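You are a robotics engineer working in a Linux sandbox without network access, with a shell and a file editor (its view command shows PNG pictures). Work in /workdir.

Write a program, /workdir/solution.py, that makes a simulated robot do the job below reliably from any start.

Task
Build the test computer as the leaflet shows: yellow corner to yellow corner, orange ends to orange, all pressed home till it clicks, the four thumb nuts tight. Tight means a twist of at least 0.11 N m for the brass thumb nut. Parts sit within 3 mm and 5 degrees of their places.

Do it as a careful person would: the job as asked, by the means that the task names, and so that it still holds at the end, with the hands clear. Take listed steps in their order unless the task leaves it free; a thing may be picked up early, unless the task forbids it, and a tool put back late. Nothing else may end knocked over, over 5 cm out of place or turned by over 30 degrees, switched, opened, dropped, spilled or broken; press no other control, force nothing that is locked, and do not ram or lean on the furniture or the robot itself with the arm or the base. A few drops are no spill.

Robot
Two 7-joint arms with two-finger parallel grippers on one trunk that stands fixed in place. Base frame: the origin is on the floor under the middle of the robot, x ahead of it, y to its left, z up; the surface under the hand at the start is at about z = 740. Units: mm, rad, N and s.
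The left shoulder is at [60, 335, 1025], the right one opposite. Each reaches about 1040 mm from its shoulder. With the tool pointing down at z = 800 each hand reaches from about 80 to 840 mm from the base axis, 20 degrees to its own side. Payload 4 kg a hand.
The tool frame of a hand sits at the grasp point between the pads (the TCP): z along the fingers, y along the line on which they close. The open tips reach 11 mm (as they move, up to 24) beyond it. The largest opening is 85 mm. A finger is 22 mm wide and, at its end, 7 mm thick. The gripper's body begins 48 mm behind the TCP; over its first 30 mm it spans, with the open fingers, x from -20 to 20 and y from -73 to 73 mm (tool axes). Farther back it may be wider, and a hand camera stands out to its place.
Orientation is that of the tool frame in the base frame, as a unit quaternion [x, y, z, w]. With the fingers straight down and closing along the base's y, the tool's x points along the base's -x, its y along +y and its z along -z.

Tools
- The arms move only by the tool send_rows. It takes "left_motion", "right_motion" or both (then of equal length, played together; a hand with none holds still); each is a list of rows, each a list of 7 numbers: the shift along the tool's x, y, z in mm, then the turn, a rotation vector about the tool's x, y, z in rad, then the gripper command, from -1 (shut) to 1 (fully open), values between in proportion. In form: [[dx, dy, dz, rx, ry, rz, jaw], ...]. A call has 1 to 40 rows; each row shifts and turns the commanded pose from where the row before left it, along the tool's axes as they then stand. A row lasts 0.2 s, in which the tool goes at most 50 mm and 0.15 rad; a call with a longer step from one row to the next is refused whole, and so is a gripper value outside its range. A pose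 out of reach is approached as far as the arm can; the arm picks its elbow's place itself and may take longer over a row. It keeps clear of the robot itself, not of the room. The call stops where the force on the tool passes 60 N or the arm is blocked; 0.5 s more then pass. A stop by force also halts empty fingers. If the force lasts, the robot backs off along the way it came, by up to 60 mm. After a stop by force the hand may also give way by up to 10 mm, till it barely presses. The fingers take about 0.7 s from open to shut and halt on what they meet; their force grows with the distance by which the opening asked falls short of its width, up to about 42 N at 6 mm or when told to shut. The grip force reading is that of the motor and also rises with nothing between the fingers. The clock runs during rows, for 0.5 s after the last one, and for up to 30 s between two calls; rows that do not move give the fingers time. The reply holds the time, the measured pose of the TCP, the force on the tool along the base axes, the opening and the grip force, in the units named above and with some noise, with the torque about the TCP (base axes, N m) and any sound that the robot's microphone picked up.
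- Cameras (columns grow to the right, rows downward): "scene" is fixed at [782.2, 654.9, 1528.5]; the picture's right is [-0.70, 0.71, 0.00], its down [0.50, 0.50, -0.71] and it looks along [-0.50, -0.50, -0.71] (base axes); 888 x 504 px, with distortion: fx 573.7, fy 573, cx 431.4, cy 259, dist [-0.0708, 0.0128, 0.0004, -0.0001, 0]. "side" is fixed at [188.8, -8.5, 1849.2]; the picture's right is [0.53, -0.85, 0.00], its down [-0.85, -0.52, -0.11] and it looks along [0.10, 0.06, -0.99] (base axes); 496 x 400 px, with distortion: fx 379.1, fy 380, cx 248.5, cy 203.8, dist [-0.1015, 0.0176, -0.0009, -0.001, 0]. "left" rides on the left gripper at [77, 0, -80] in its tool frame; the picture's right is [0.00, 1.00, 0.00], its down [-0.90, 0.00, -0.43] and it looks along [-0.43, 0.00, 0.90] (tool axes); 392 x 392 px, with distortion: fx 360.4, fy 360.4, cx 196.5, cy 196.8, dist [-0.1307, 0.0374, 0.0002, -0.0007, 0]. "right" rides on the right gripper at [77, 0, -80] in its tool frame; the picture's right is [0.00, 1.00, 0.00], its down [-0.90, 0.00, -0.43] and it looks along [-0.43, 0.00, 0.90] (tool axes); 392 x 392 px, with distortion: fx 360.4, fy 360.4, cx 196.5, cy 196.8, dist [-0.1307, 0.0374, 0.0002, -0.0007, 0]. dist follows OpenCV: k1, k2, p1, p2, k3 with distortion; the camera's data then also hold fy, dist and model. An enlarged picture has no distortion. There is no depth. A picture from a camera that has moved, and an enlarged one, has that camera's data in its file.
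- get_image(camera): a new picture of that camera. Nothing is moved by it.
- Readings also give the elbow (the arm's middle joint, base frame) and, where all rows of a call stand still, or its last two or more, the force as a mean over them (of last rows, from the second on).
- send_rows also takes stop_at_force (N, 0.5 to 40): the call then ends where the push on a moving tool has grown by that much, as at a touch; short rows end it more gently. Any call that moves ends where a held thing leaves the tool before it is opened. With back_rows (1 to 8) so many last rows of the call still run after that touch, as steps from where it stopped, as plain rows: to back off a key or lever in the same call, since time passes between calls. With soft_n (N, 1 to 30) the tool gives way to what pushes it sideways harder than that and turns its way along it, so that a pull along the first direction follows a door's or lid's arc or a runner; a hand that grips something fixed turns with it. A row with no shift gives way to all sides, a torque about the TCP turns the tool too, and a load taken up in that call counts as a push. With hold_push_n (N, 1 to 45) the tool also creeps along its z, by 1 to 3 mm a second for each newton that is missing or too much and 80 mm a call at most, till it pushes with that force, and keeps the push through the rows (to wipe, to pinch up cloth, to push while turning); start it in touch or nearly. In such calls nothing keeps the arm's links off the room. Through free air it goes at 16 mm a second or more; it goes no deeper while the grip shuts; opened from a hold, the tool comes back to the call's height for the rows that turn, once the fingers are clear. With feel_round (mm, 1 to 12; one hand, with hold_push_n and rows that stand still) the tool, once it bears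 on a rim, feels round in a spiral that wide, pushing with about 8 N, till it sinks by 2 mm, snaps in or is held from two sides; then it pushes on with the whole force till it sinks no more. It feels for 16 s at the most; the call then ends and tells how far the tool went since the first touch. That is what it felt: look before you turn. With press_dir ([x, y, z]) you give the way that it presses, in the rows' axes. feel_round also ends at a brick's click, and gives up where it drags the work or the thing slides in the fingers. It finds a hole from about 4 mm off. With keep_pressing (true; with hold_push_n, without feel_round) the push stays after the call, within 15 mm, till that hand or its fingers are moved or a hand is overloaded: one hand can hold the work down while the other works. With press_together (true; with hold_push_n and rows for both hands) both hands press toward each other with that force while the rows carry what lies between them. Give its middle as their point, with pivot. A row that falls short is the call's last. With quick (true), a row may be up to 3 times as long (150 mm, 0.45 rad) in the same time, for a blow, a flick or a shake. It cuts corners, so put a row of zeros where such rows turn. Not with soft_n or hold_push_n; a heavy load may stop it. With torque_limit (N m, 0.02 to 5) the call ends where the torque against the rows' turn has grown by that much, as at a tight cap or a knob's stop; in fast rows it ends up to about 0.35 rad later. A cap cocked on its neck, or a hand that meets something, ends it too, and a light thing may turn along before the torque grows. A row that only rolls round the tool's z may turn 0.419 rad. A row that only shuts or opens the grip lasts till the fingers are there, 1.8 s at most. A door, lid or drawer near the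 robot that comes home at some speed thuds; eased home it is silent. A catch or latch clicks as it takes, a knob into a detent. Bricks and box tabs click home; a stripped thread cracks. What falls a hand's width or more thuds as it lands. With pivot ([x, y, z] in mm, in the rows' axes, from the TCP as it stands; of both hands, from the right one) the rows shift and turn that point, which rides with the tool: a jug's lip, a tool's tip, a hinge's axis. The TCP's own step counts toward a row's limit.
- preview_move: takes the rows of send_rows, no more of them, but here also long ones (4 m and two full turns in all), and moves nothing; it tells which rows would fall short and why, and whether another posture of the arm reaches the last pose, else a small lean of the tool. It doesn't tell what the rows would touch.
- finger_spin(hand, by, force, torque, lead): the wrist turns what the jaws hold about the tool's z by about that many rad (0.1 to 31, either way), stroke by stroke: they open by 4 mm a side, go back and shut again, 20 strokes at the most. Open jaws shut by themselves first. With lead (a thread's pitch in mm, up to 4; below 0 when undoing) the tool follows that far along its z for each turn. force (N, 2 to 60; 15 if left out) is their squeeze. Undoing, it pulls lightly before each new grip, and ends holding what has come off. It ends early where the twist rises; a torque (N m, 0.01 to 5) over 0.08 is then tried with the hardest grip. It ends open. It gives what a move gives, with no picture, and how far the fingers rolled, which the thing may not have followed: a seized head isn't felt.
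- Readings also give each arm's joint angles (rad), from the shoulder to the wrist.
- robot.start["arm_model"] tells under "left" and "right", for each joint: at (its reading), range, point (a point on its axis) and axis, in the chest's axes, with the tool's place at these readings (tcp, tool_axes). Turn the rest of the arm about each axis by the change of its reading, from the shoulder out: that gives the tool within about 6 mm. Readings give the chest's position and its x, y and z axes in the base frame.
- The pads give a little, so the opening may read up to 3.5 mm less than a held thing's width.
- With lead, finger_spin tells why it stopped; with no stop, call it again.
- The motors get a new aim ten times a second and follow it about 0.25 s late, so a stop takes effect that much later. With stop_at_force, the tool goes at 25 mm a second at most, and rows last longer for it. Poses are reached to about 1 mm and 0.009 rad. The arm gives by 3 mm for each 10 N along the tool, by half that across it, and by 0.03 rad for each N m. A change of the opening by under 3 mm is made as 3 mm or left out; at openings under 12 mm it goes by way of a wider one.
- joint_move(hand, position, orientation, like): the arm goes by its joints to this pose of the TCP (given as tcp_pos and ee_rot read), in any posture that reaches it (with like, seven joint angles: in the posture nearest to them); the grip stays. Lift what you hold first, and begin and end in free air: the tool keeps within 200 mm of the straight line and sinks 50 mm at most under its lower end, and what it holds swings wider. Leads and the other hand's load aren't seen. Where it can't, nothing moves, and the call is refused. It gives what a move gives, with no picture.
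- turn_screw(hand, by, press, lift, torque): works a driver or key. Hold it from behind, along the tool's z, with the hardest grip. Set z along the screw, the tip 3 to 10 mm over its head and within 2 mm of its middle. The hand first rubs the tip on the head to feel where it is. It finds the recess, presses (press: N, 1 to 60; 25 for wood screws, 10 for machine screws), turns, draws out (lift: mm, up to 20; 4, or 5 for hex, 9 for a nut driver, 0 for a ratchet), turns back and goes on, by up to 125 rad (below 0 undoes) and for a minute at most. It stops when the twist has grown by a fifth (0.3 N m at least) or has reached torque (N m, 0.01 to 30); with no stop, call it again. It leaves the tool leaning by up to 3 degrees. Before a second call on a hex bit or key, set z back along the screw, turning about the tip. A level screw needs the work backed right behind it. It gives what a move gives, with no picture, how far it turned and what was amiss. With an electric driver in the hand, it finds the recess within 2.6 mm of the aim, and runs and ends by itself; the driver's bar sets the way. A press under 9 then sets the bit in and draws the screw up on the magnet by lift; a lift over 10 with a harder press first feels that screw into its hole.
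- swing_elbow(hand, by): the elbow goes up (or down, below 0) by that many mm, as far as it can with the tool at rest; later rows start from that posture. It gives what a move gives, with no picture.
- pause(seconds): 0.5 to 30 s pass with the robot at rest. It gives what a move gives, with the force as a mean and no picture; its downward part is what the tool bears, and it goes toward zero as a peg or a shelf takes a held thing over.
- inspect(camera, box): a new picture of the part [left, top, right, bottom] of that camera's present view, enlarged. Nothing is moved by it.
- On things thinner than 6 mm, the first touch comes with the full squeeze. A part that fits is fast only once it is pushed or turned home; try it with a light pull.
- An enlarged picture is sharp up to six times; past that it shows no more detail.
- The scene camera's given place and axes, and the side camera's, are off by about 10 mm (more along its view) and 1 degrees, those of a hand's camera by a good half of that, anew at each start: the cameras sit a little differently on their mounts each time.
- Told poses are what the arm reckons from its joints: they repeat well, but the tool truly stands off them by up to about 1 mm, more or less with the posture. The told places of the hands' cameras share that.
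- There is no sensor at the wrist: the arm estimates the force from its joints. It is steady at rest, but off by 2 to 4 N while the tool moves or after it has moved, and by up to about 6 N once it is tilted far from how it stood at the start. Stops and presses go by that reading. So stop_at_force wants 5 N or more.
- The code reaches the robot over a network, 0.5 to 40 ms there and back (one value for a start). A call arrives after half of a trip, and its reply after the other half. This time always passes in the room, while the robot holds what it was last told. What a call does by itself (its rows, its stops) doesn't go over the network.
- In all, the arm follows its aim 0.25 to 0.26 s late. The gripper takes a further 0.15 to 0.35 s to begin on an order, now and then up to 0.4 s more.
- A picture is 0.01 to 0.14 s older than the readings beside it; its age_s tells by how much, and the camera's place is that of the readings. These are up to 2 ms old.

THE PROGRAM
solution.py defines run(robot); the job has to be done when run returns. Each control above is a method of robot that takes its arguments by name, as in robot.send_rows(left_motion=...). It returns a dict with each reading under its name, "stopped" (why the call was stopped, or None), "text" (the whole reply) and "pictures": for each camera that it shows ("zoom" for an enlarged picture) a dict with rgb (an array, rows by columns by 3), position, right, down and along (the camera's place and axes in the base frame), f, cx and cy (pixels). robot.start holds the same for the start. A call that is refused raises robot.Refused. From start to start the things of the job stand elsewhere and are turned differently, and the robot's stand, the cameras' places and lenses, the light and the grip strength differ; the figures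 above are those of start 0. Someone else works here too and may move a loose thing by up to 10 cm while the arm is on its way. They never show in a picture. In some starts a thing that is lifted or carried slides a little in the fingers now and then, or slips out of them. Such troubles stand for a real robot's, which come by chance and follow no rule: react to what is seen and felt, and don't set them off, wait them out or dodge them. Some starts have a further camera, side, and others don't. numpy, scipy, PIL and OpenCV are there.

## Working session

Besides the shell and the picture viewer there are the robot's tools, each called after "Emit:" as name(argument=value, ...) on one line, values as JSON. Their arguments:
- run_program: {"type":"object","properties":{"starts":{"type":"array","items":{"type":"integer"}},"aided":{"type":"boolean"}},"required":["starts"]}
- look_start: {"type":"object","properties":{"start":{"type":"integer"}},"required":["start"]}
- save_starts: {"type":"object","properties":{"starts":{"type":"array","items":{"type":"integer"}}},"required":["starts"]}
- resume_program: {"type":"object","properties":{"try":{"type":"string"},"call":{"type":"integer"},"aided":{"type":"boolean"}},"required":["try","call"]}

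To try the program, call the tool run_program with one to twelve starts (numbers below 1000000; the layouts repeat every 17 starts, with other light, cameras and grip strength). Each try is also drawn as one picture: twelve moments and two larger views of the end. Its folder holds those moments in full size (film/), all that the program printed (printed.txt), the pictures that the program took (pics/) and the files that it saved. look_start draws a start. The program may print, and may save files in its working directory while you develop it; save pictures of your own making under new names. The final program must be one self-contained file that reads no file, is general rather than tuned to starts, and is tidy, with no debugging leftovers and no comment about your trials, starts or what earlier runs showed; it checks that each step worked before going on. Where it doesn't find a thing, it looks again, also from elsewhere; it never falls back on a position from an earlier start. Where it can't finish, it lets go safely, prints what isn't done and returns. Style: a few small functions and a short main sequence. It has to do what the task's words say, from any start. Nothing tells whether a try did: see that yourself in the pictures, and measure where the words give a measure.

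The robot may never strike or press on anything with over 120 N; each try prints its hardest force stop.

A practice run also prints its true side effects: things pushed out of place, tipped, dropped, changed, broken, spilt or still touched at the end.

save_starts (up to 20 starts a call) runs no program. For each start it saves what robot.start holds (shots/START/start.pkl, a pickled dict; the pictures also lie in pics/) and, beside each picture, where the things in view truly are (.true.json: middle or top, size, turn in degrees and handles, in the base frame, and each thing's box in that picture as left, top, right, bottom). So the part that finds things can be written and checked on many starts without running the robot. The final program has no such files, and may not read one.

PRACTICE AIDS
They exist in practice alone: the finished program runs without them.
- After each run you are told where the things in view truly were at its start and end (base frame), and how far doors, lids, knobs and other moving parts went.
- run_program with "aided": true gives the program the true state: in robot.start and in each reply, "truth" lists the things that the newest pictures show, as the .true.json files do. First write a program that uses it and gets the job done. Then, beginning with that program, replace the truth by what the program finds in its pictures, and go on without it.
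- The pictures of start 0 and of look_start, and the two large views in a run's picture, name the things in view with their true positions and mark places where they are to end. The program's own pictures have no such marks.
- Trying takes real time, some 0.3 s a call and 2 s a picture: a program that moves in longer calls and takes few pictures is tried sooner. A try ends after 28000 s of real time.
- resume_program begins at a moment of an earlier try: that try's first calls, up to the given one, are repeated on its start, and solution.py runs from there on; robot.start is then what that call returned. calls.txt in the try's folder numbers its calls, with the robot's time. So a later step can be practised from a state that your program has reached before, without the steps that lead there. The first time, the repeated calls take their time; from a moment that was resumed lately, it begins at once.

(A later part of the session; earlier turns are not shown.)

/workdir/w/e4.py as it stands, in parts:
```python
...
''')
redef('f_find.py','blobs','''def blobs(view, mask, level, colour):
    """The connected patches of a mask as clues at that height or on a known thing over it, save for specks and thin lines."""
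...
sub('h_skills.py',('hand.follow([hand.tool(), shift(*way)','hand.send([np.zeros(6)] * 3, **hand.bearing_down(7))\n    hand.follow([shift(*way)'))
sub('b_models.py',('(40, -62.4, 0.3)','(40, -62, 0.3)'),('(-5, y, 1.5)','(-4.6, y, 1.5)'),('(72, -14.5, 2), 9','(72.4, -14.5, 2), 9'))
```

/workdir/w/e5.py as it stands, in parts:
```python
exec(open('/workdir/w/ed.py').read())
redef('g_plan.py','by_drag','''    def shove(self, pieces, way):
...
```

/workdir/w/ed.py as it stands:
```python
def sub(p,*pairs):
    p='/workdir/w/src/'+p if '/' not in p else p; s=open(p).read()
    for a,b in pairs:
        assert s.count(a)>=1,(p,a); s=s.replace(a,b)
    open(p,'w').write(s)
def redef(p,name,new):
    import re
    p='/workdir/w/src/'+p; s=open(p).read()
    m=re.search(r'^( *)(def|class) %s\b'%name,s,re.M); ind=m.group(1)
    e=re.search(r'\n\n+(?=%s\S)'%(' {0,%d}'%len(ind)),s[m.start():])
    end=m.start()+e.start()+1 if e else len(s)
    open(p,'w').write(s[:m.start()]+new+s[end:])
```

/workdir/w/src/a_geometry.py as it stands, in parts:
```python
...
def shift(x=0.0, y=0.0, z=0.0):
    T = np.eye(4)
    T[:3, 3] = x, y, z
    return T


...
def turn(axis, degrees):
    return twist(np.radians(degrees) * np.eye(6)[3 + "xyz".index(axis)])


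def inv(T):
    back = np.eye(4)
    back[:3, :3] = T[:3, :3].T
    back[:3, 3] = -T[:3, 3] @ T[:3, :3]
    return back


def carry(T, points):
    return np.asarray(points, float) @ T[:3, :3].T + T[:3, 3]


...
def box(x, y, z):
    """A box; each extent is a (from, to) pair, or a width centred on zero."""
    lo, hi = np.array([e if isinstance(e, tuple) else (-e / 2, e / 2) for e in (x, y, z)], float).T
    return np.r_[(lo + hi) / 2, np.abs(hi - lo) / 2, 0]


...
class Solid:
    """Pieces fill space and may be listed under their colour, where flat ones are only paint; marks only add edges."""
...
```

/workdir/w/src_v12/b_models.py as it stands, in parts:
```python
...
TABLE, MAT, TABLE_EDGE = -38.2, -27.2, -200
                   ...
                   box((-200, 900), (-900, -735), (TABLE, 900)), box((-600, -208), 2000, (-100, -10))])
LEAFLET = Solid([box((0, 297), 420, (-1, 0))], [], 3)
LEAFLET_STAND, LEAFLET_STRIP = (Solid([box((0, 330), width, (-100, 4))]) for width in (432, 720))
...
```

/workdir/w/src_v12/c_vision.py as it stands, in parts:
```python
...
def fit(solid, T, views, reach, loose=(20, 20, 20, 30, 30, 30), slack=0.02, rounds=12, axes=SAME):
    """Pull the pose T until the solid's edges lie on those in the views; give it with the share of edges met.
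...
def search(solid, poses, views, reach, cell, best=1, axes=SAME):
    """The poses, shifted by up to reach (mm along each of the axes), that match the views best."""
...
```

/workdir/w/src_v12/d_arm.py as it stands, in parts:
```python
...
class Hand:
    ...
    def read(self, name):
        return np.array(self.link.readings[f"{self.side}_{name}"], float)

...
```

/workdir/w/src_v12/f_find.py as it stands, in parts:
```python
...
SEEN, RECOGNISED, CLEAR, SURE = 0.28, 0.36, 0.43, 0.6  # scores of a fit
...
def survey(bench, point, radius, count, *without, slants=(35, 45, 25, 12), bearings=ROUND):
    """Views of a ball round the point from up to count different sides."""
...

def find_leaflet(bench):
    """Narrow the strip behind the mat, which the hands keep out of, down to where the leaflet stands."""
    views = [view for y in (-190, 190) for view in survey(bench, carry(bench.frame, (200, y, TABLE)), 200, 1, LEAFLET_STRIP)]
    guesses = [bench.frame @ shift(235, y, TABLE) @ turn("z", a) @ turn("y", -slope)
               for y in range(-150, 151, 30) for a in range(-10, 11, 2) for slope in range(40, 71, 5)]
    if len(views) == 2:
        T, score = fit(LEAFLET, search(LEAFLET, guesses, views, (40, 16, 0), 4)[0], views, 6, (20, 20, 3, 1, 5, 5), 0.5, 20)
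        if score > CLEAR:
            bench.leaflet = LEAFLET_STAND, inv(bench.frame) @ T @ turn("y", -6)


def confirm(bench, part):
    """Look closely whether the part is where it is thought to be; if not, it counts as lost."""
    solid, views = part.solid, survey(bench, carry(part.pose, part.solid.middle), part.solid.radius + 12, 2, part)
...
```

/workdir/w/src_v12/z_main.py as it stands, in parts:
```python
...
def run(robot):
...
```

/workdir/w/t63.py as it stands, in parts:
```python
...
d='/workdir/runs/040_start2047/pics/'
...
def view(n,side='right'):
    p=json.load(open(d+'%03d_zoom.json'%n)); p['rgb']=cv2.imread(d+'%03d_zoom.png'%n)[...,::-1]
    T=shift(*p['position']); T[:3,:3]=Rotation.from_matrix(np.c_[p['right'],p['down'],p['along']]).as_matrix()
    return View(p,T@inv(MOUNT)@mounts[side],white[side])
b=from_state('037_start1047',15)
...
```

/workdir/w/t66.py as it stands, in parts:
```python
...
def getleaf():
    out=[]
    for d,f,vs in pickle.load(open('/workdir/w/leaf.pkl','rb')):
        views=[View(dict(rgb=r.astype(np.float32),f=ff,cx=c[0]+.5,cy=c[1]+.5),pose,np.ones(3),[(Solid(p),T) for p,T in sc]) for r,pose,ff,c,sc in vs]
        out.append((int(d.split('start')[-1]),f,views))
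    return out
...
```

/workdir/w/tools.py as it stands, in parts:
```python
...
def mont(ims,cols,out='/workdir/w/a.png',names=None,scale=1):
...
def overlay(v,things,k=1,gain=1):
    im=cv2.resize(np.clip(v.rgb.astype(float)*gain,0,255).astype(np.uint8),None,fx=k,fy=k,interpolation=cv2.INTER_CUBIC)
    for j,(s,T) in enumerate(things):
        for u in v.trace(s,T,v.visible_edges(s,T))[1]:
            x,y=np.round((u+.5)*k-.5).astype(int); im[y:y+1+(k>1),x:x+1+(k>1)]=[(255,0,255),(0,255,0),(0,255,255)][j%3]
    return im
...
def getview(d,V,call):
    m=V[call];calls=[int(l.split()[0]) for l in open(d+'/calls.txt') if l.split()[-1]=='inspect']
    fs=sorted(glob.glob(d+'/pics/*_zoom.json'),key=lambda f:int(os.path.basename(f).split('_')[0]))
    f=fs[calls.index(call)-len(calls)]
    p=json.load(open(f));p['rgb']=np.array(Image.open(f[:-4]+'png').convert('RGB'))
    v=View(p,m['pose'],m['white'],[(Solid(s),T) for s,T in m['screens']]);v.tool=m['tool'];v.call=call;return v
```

View /workdir/w/a.png

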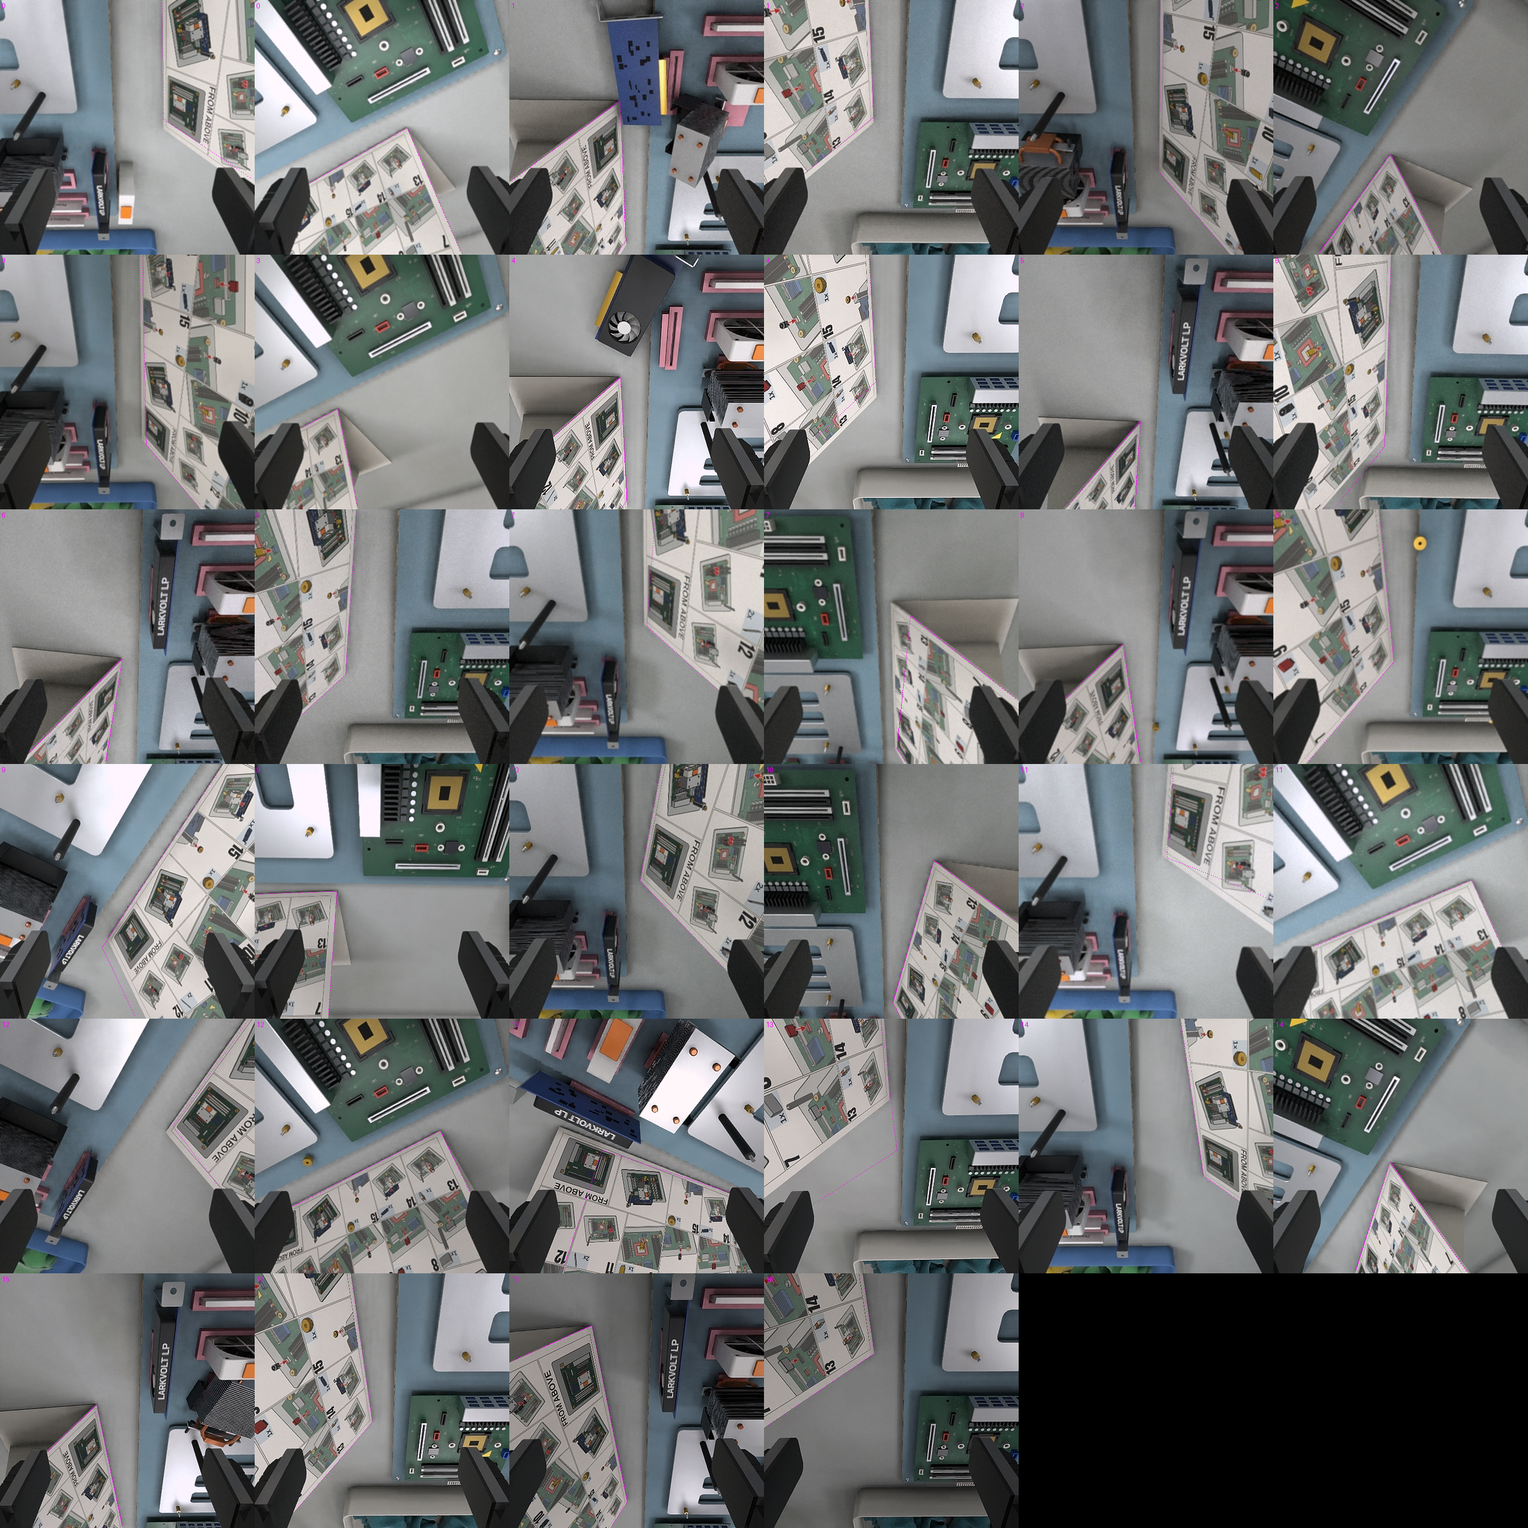

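```bash
cd /workdir; cat > w/t67.py <<'E'
__name__='x'
exec(open('/workdir/w/t66.py').read())
data=getleaf()
exec(open('/workdir/w/t63.py').read())
data.append((2047,b.frame,[view(29,'left'),view(33,'left')]))
seen=set(); ims=[];names=[]
for s,frame,views in sorted(data,key=lambda d:d[0]%17):
    res=[]; t=time.time()
    guesses = [frame @ shift(235, y, TABLE) @ turn("z", a) @ turn("y", -60) for y in range(-150, 151, 30) for a in range(-20, 21, 2)]
    for w in range(380,491,10):
        L=Solid([box((0, w/1.414), w, (-1, 0))], [], 3)
        T, score = max((fit(L, g, views, 6, (20, 20, 1, 0.3, 0.5, 5), 0.5, 20) for g in search(L, guesses, views, (40, 16, 0), 4,2)),key=lambda r:r[1])
        res.append((score,w,T,L))
    sc,w,T,L=max(res,key=lambda r:r[0]); K=inv(frame)@T
    print(s%17,s,' '.join('%2.0f'%(100*r[0]) for r in res),w,K[:3,3],Rotation.from_matrix(K[:3,:3]).as_euler('ZYX',True),'%.0fs'%(time.time()-t),flush=True)
    if s%17 not in seen or s==2047: ims+=[overlay(v,[(L,T)]) for v in views]; names+=[str(s%17)]*2
    seen.add(s%17)
mont(ims,6,names=names,scale=0.65)
E
python3 w/t67.py
```

```text
0 3060 64 74 76 79 59 74 63 62 71 52 41 56 410 [243.01  22.2  -37.85] [  5.22 -59.98  -0.06] 3s
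0 1037 71 62 72 74 73 66 72 71 47 48 42 65 410 [242.39  14.97 -38.6 ] [  5.68 -60.06   0.19] 3s
0 1020 65 75 77 79 65 76 75 74 35 62 40 41 410 [242.57  22.24 -37.8 ] [  5.43 -59.96  -0.17] 3s
1 1021 53 56 72 76 57 46 52 69 68 67 47 52 410 [227.83 -33.63 -38.52] [ -0.33 -60.22  -0.11] 3s
1 3061 65 74 75 76 79 58 69 68 60 68 68 60 420 [228.74 -34.26 -37.84] [ -0.48 -60.1   -0.25] 3s
2 3062 44 46 53 71 59 77 57 53 67 67 67 67 430 [221.24 -85.65 -37.72] [  1.13 -59.91   0.7 ] 3s
2 1039 53 50 77 77 83 76 49 72 72 72 71 46 420 [220.73 -82.85 -38.2 ] [  1.43 -60.16  -0.07] 3s
2 1022 46 56 68 50 45 47 64 48 48 48 42 38 400 [219.57 -74.68 -38.6 ] [  1.49 -60.29  -0.06] 3s
3 1040 50 60 51 61 48 60 71 63 54 58 58 63 440 [ 225.13 -130.46  -38.43] [  3.43 -60.18   0.12] 3s
3 3063 63 62 64 56 67 47 72 63 58 60 55 53 440 [ 225.1  -130.32  -38.24] [  3.28 -60.06   0.25] 3s
3 3080 51 61 53 63 54 50 59 62 56 59 68 56 480 [ 221.54 -150.21  -37.71] [  2.37 -59.94   0.26] 3s
4 1024 74 57 76 60 86 73 72 71 53 70 70 69 420 [226.64  12.26 -38.3 ] [ -0.08 -60.08   0.19] 3s
4 3064 71 71 72 51 81 71 48 68 67 51 66 66 420 [226.45  11.35 -38.27] [ -0.11 -60.06   0.26] 3s
4 1041 68 68 70 49 41 68 67 66 45 50 64 65 400 [226.98   0.3  -38.28] [  0.08 -60.06  -0.07] 3s
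5 1025 52 55 55 46 63 49 66 50 66 52 52 47 460 [220.53 133.75 -38.52] [ -2.67 -60.27  -0.13] 3s
5 1042 48 54 55 57 53 49 36 49 48 52 50 41 410 [225.14 119.25 -38.66] [ -2.62 -60.39  -0.08] 3s
5 3082 51 55 54 72 53 47 47 50 51 48 66 48 410 [219.26 109.59 -38.59] [ -2.71 -60.35   0.1 ] 3s
6 1026 71 71 72 73 76 72 69 68 67 66 66 46 420 [239.46  67.17 -38.34] [ -8.44 -60.22   0.17] 3s
6 3083 68 68 70 71 73 71 42 65 64 64 63 63 420 [239.4   65.31 -38.62] [ -8.46 -60.36   0.23] 3s
6 1043 75 75 76 77 80 74 73 72 72 71 70 69 420 [238.94  66.51 -38.13] [ -8.44 -60.1    0.12] 3s
6 3066 75 75 76 78 54 75 74 73 73 72 71 47 410 [238.53  61.09 -38.18] [ -8.37 -60.13  -0.03] 3s
6 1060 75 75 76 78 52 75 73 73 72 71 70 49 410 [238.63  61.1  -38.12] [ -8.38 -60.09   0.  ] 3s
7 3084 43 38 49 44 47 49 46 38 44 41 35 42 400 [223.62  32.2  -37.86] [ -2.04 -59.67  -0.2 ] 3s
7 1044 37 45 74 40 46 47 50 25 29 45 48 28 400 [206.84  55.26 -37.77] [  1.57 -59.99  -0.48] 3s
7 2047 41 38 56 39 44 40 57 34 49 33 49 32 440 [206.56  53.98 -37.51] [  1.33 -59.86  -0.15] 3s
8 1028 50 67 53 46 77 46 65 65 50 46 44 44 420 [225.3   35.89 -38.31] [  3.66 -60.06   0.21] 3s
8 3068 50 67 70 79 64 55 70 69 68 51 51 51 410 [226.63  34.86 -37.95] [  3.44 -59.96   0.05] 3s
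9 1029 74 76 69 79 78 56 72 71 47 29 64 61 410 [212.77 -90.14 -37.69] [  3.4  -59.98  -0.2 ] 3s
9 1046 74 68 71 78 79 53 72 63 47 47 47 62 420 [213.43 -94.62 -37.96] [  3.2  -59.83   0.41] 3s
9 3069 76 77 51 55 56 59 74 73 73 48 65 50 390 [212.17 -79.5  -37.98] [  3.36 -59.97  -0.05] 3s
9 3086 65 68 46 53 54 55 47 46 54 47 47 43 390 [212.71 -87.31 -38.24] [  3.48 -60.04   0.  ] 3s
10 1047 58 68 50 74 82 71 67 60 65 49 65 49 420 [234.38  38.45 -38.11] [ -7.87 -60.16  -0.53] 3s
10 3087 42 71 57 82 84 73 69 30 67 66 66 31 420 [233.36  39.41 -38.06] [ -7.82 -60.02  -0.32] 3s
10 1030 70 46 57 65 77 70 68 68 67 66 65 53 420 [233.58  46.45 -38.1 ] [ -8.03 -60.08   0.04] 3s
11 3088 48 68 53 60 70 59 60 57 44 42 50 41 420 [229.73  90.34 -38.79] [ -0.79 -59.99   0.32] 3s
11 1031 67 58 53 60 74 74 55 55 58 51 60 62 420 [228.08  91.58 -37.9 ] [ -1.33 -59.93  -0.06] 3s
12 1032 70 77 58 77 71 62 64 50 56 56 57 60 390 [230.09  91.74 -38.03] [  2.59 -59.96   0.02] 3s
12 3089 55 77 65 83 76 78 57 53 56 72 57 72 410 [229.72  81.42 -38.03] [  2.81 -60.02  -0.17] 2s
12 1049 61 76 55 82 72 75 63 47 70 59 64 59 410 [229.78  80.93 -38.06] [  2.79 -60.01  -0.11] 2s
12 3072 63 73 55 81 73 75 64 55 54 54 55 68 410 [229.74  81.05 -37.89] [  2.7  -59.98  -0.16] 2s
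13 1050 45 39 42 75 43 43 50 44 47 40 39 35 410 [210.53 -98.34 -38.47] [  3.01 -60.19   0.04] 3s
14 1051 75 76 79 78 80 75 75 68 74 73 72 72 420 [255.56 -54.89 -38.58] [ 14.81 -60.33  -0.28] 3s
15 1052 69 74 74 80 85 68 61 70 70 69 69 69 420 [234.68  28.43 -38.2 ] [  4.65 -60.06   0.17] 3s
15 1035 68 74 74 79 86 76 62 71 71 70 71 70 420 [234.29  28.12 -38.18] [  4.59 -60.07   0.34] 3s
16 1036 51 68 58 79 83 71 66 51 44 26 64 59 420 [ 242.41 -104.6   -37.93] [  4.82 -60.08   0.36] 3s
16 3076 48 64 63 73 78 66 52 61 61 59 55 53 420 [ 242.63 -104.26  -37.98] [  4.91 -60.09   0.4 ] 3s
```

```bash
cd /workdir; cat > w/t68.py <<'E'
__name__='x'
exec(open('/workdir/w/t66.py').read())
data=getleaf()
exec(open('/workdir/w/t63.py').read())
data.append((2047,b.frame,[view(29,'left'),view(33,'left')]))
seen=set(); ims=[];names=[]
L=Solid([box((0, 297), 416, (-1, 0))], [], 3)
for s,frame,views in sorted(data,key=lambda d:d[0]%17):
    t=time.time()
    guesses = [frame @ shift(x, y, TABLE) @ turn("z", a) @ turn("y", -60) for x in (205,235,265) for y in range(-150, 151, 15) for a in range(-20, 21, 2)]
    fits=[fit(L, g, views, 4, (20, 20, 1, 0.3, 0.5, 5), 0.5, 16) for g in search(L, guesses, views, (15, 9, 0), 3,40)]
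    T,sc=max(fits,key=lambda r:r[1]); K=inv(frame)@T
    print(s%17,s,'%.2f'%sc,np.argmax([f[1]>sc-.03 for f in fits]),K[:3,3],Rotation.from_matrix(K[:3,:3]).as_euler('ZYX',True)[0].round(1),'%.0fs'%(time.time()-t),flush=True)
    if s%17 not in seen or s==2047: ims+=[overlay(v,[(L,T)]) for v in views]; names+=[str(s%17)]*2
    seen.add(s%17)
mont(ims,6,names=names,scale=0.65)
E
python3 w/t68.py
```

```text
0 3060 0.80 1 [243.18  19.58 -37.84] 5.1 1s
0 1037 0.80 0 [243.69  19.8  -37.52] 5.2 1s
0 1020 0.79 18 [242.69  19.64 -37.67] 5.3 1s
1 1021 0.75 1 [227.71 -31.92 -38.44] -0.1 1s
1 3061 0.75 0 [228.68 -31.29 -37.75] -0.7 1s
2 3062 0.72 0 [221.38 -90.21 -37.61] 1.3 1s
2 1039 0.80 0 [220.74 -82.08 -38.27] 1.6 1s
2 1022 0.71 1 [219.83 -84.27 -38.56] 1.6 1s
3 1040 0.68 0 [ 219.7  -119.07  -38.03] 2.2 1s
3 3063 0.69 1 [ 219.22 -116.87  -38.66] 2.8 1s
3 3080 0.74 9 [ 220.51 -127.35  -37.79] 2.4 1s
4 1024 0.80 0 [226.57   8.45 -38.2 ] 0.2 1s
4 3064 0.75 0 [226.37   7.57 -38.18] 0.2 1s
4 1041 0.73 0 [226.94   7.47 -38.23] 0.2 1s
5 1025 0.74 0 [219.63 115.4  -38.44] -2.9 1s
5 1042 0.65 0 [219.84 115.56 -38.48] -2.7 1s
5 3082 0.74 0 [219.49 115.33 -38.52] -2.8 1s
6 1026 0.72 0 [239.54  67.2  -38.3 ] -8.5 1s
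6 3083 0.71 0 [238.51  59.96 -38.67] -8.2 1s
6 1043 0.77 0 [239.07  66.72 -38.12] -8.5 1s
6 3066 0.78 0 [239.5   67.07 -38.16] -8.6 1s
6 1060 0.80 0 [239.52  66.67 -38.06] -8.6 1s
7 3084 0.69 1 [205.61  49.39 -38.67] 1.1 1s
7 1044 0.73 0 [206.91  48.27 -37.8 ] 1.2 1s
7 2047 0.61 0 [206.97  46.28 -37.77] 1.5 1s
8 1028 0.73 2 [225.4   35.61 -38.41] 3.6 1s
8 3068 0.76 0 [226.69  32.46 -37.78] 3.3 1s
9 1029 0.78 0 [ 213.54 -100.96  -37.91] 3.2 1s
9 1046 0.80 1 [213.14 -93.14 -37.72] 3.4 1s
9 3069 0.82 0 [212.91 -92.55 -37.95] 3.4 1s
9 3086 0.61 2 [211.2  -94.28 -37.91] 4.1 1s
10 1047 0.78 0 [234.76  41.88 -38.07] -8.2 1s
10 3087 0.80 2 [233.76  42.81 -38.15] -8.2 1s
10 1030 0.75 0 [233.75  46.65 -38.08] -8.1 1s
11 3088 0.68 2 [227.27  84.54 -37.87] -1.3 1s
11 1031 0.85 6 [228.25  93.82 -38.08] -1.4 1s
12 1032 0.85 0 [230.72  78.88 -38.1 ] 2.6 1s
12 3089 0.84 2 [230.04  79.06 -38.43] 2.7 1s
12 1049 0.79 0 [230.02  78.43 -38.31] 2.7 1s
12 3072 0.79 0 [230.02  78.57 -38.18] 2.6 1s
13 1050 0.78 3 [210.84 -99.06 -38.71] 3.1 1s
14 1051 0.78 3 [254.77 -51.93 -38.6 ] 14.6 1s
15 1052 0.81 0 [234.76  28.19 -38.29] 4.4 1s
15 1035 0.81 0 [233.88  32.34 -38.14] 4.9 1s
16 1036 0.69 1 [241.74 -96.48 -38.01] 4.9 1s
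16 3076 0.61 0 [ 247.95 -102.78  -37.56] 6.5 1s
```

```bash
cd /workdir; python3 - <<'E'
exec(open('/workdir/w/ed.py').read())
sub('b_models.py',("LEAFLET = Solid([box((0, 297), 420, (-1, 0))], [], 3)","LEAFLET = Solid([box((0, 297), 416, (-1, 0))], [], 3)"))
redef('f_find.py','find_leaflet','''def find_leaflet(bench):
    """Narrow the strip behind the mat, which the hands keep out of, down to where the leaflet stands."""
    guesses = [bench.frame @ shift(x, y, TABLE) @ turn("z", a) @ turn("y", -60)
               for x in (205, 235, 265) for y in range(-150, 151, 15) for a in range(-20, 21, 2)]
    for reach in (190, 130):
        views = [view for y in (-reach, reach) for view in survey(bench, carry(bench.frame, (200, y, TABLE)), 200, 1, LEAFLET_STRIP)]
        found = search(LEAFLET, guesses, views, (15, 9, 0), 3, 40) if len(views) == 2 else []
        fits = [fit(LEAFLET, guess, views, 4, (20, 20, 1, 0.3, 0.5, 5), 0.5, 16) for guess in found]
        T, score = max(fits, key=lambda found: found[1], default=(None, 0))
        if score > CLEAR:
            bench.leaflet = LEAFLET_STAND, inv(bench.frame) @ T @ turn("y", -6)
            return
''')
E
grep -A14 "^def find_leaflet" w/src/f_find.py | head -5
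cat > w/t69.py <<'E'
exec(open('/workdir/w/tools.py').read())
for d in sorted(glob.glob('/workdir/runs/0[23]*_*')):
    if not os.path.exists(d+'/log.txt') or int(d.split('/')[-1][:3])<24 or int(d.split('/')[-1][:3])>37: continue
    log=open(d+'/log.txt').read().split('\n'); raw={int(m[1]):l for l in open(d+'/raw.txt') if (m:=re.match(r'\[(\d+) ',l))}
    k=re.search(r'kit \[(.*?)\]',' '.join(log))
    if not k: continue
    kit=np.array(k[1].split()[:3],float); g=None
    for l in log:
        if 'grasped' in l: g=int(l[1:].split()[0])
        if 'has left the fingers' in l and g:
            c=int(l[1:].split()[0])
            def pos(c):
                while c not in raw: c-=1
                m=re.search(r'^\[\d+ (\S+)\].*?(\[[-\d., ]*\]) F',raw[c]); return np.array(eval(m[2]))-kit,float(m[1])
            (p0,t0),(p1,t1)=pos(g),pos(c)
            print(d[-13:],l.split('the ')[1][:14],p0.round(),p1.round(),'%.1fs'%(t1-t0),c-g)
E
python3 w/t69.py
```

```text
def find_leaflet(bench):
    """Narrow the strip behind the mat, which the hands keep out of, down to where the leaflet stands."""
    guesses = [bench.frame @ shift(x, y, TABLE) @ turn("z", a) @ turn("y", -60)
               for x in (205, 235, 265) for y in range(-150, 151, 15) for a in range(-20, 21, 2)]
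    for reach in (190, 130):
s/026_start26 thumb nut has  [-180.  281.   -7.] [-58. 225.  44.] 4.0s 3
s/026_start26 thumb nut has  [-95. 255.   4.] [-90. 251.  31.] 14.4s 13
s/026_start26 thumb nut has  [-89. 392.   4.] [-88. 392.  17.] 1.6s 1
s/026_start26 wireless modul [-113.  266.  232.] [-69. 220. 231.] 8.6s 5
s/026_start28 beeper module  [-22. 272.  -1.] [78. 86. 38.] 22.1s 13
s/026_start29 boot stick has [-129. -371.   27.] [-59. -87. 117.] 4.8s 3
s/026_start31 processor has  [ -59. -206.   11.] [-20. -56.  90.] 3.9s 3
s/026_start31 wireless modul [-148. -152.   -2.] [-149. -151.   44.] 2.5s 2
s/026_start31 beeper module  [114. 276.  -1.] [94. 87. 38.] 23.5s 14
s/026_start35 beeper module  [  10. -213.   -1.] [ 86.  30. 162.] 6.8s 3
s/026_start35 memory module  [  45. -404.   27.] [ 70. -59. 177.] 5.8s 3
s/026_start35 video card has [ 200. -304.    0.] [ 132. -131.  176.] 7.5s 3
/028_start103 thumb nut has  [-56. 251.   1.] [ 32. 164.  51.] 4.5s 3
/028_start103 cooler fan has [  56. -291.   39.] [  59. -173.  186.] 10.1s 4
/028_start111 mainboard has  [ 40. 175.  32.] [32. 55. 76.] 3.9s 3
/028_start111 wireless modul [ 21. -39.  28.] [-18. 104.  72.] 4.6s 3
/028_start118 mainboard has  [ 40. 176.  34.] [ -0. -60.  76.] 4.4s 3
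/029_start122 thumb nut has  [  6. 242.  -1.] [ 54. -74.  37.] 25.9s 17
/029_start126 processor has  [ -57. -207.   12.] [-23.  -4.  36.] 11.7s 12
/029_start133 wireless modul [-146. -162.   -2.] [-126. -116.   78.] 6.4s 4
/030_start124 thumb nut has  [-71. 173.   2.] [ -31. -426.  317.] 7.8s 5
/030_start132 security modul [-36.  26.  30.] [ 52. 145.  28.] 13.2s 6
/030_start132 beeper module  [ 26. 240.  -2.] [ 80. 226. 116.] 35.4s 17
/030_start134 beeper module  [ -26. -454.  -11.] [-23. 259.  49.] 15.1s 7
032_start1018 processor has  [ -59. -207.   12.] [-21. -71.  90.] 7.4s 5
032_start1018 processor has  [  -3. -125.   12.] [-24. -10.  68.] 7.2s 5
032_start1018 memory module  [  44. -403.   28.] [-5. 84. 93.] 11.4s 6
/032_start126 wireless modul [-167. -152.   -5.] [ -30. -476.  317.] 15.7s 6
/032_start126 beeper module  [-173. -319.   -2.] [-173. -319.   43.] 6.2s 4
035_start1035 processor has  [ -58. -208.   11.] [ -22. -103.   91.] 7.2s 5
035_start1035 chipset heat s [ -75. -445.    2.] [ -64. -437.  166.] 9.0s 6
035_start1035 beeper module  [ 82. 285.  -1.] [ -32. -426.  317.] 8.6s 5
037_start1037 mainboard has  [ 41. 175.  35.] [ -30. -575.  316.] 8.2s 5
037_start1037 processor has  [ -58. -208.   12.] [ -30. -575.  317.] 7.7s 5
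037_start1039 thumb nut has  [-70. 326.   2.] [ -29. -476.  316.] 6.3s 4
037_start1039 thumb nut has  [-70. 324.   1.] [ -30. -476.  317.] 8.8s 5
037_start1043 mainboard has  [ 40. 176.  33.] [ 40. 177.  51.] 5.1s 3
037_start1043 beeper module  [-22. 268.  -1.] [ -30. -425.  316.] 7.9s 5
037_start1043 memory module  [  45. -402.   28.] [  45. -402.   75.] 6.0s 4
037_start1046 memory module  [  44. -353.   27.] [-9. 64. 82.] 10.0s 5
037_start1047 thumb nut has  [-64. 286.   1.] [ -31. -475.  317.] 8.0s 5
```

```bash
cd /workdir; for s in 2044 2047 2049 2056; do echo $s; grep -n "pause" runs/040_start$s/calls.txt | tr '\n' ';'; echo; done; cat > w/sheet2.py <<'E'
import sys,glob,re,cv2,numpy as np,os
# sheet2.py cols run:call:count ...  -> pictures taken after that call
cols=int(sys.argv[1]); s=1400//cols; ims=[]
for a in sys.argv[2:]:
    run,call,n,*step=a.split(':'); d=glob.glob('/workdir/runs/'+run)[0]
    calls=[int(l.split()[0]) for l in open(d+'/calls.txt') if l.split()[-1]=='inspect']
    fs=sorted(glob.glob(d+'/pics/*_zoom.png'),key=lambda f:int(os.path.basename(f).split('_')[0]))[-len(calls):]
    for c,f in [(c,f) for c,f in zip(calls,fs) if c>=int(call)][::int(step[0]) if step else 1][:int(n)]:
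        im=cv2.resize(cv2.imread(f),(s,s),interpolation=cv2.INTER_AREA); cv2.putText(im,'%s %d'%(run[-4:],c),(3,14),0,0.5,(0,255,255),1); ims.append(im)
while len(ims)%cols: ims.append(ims[0]*0)
cv2.imwrite('/workdir/w/a.png',np.vstack([np.hstack(ims[i:i+cols]) for i in range(0,len(ims),cols)]))
E
```

```text
2044
419:419 810.1 s pause;886:886 1581.0 s pause;938:938 1673.7 s pause;
2047
516:516 967.9 s pause;620:620 1134.2 s pause;958:958 1697.7 s pause;1088:1088 1885.3 s pause;1259:1259 2173.2 s pause;
2049
434:434 724.4 s pause;813:813 1478.2 s pause;1104:1104 1944.7 s pause;1219:1219 2173.0 s pause;
2056
561:561 1044.3 s pause;862:862 1498.8 s pause;
```

```bash
cd /workdir; python3 w/sheet2.py 7 040_start2044:886:7 040_start2044:938:7 040_start2047:958:7 040_start2049:1104:7 040_start2049:1219:7 040_start2056:862:7
```

```text
(no output)
```

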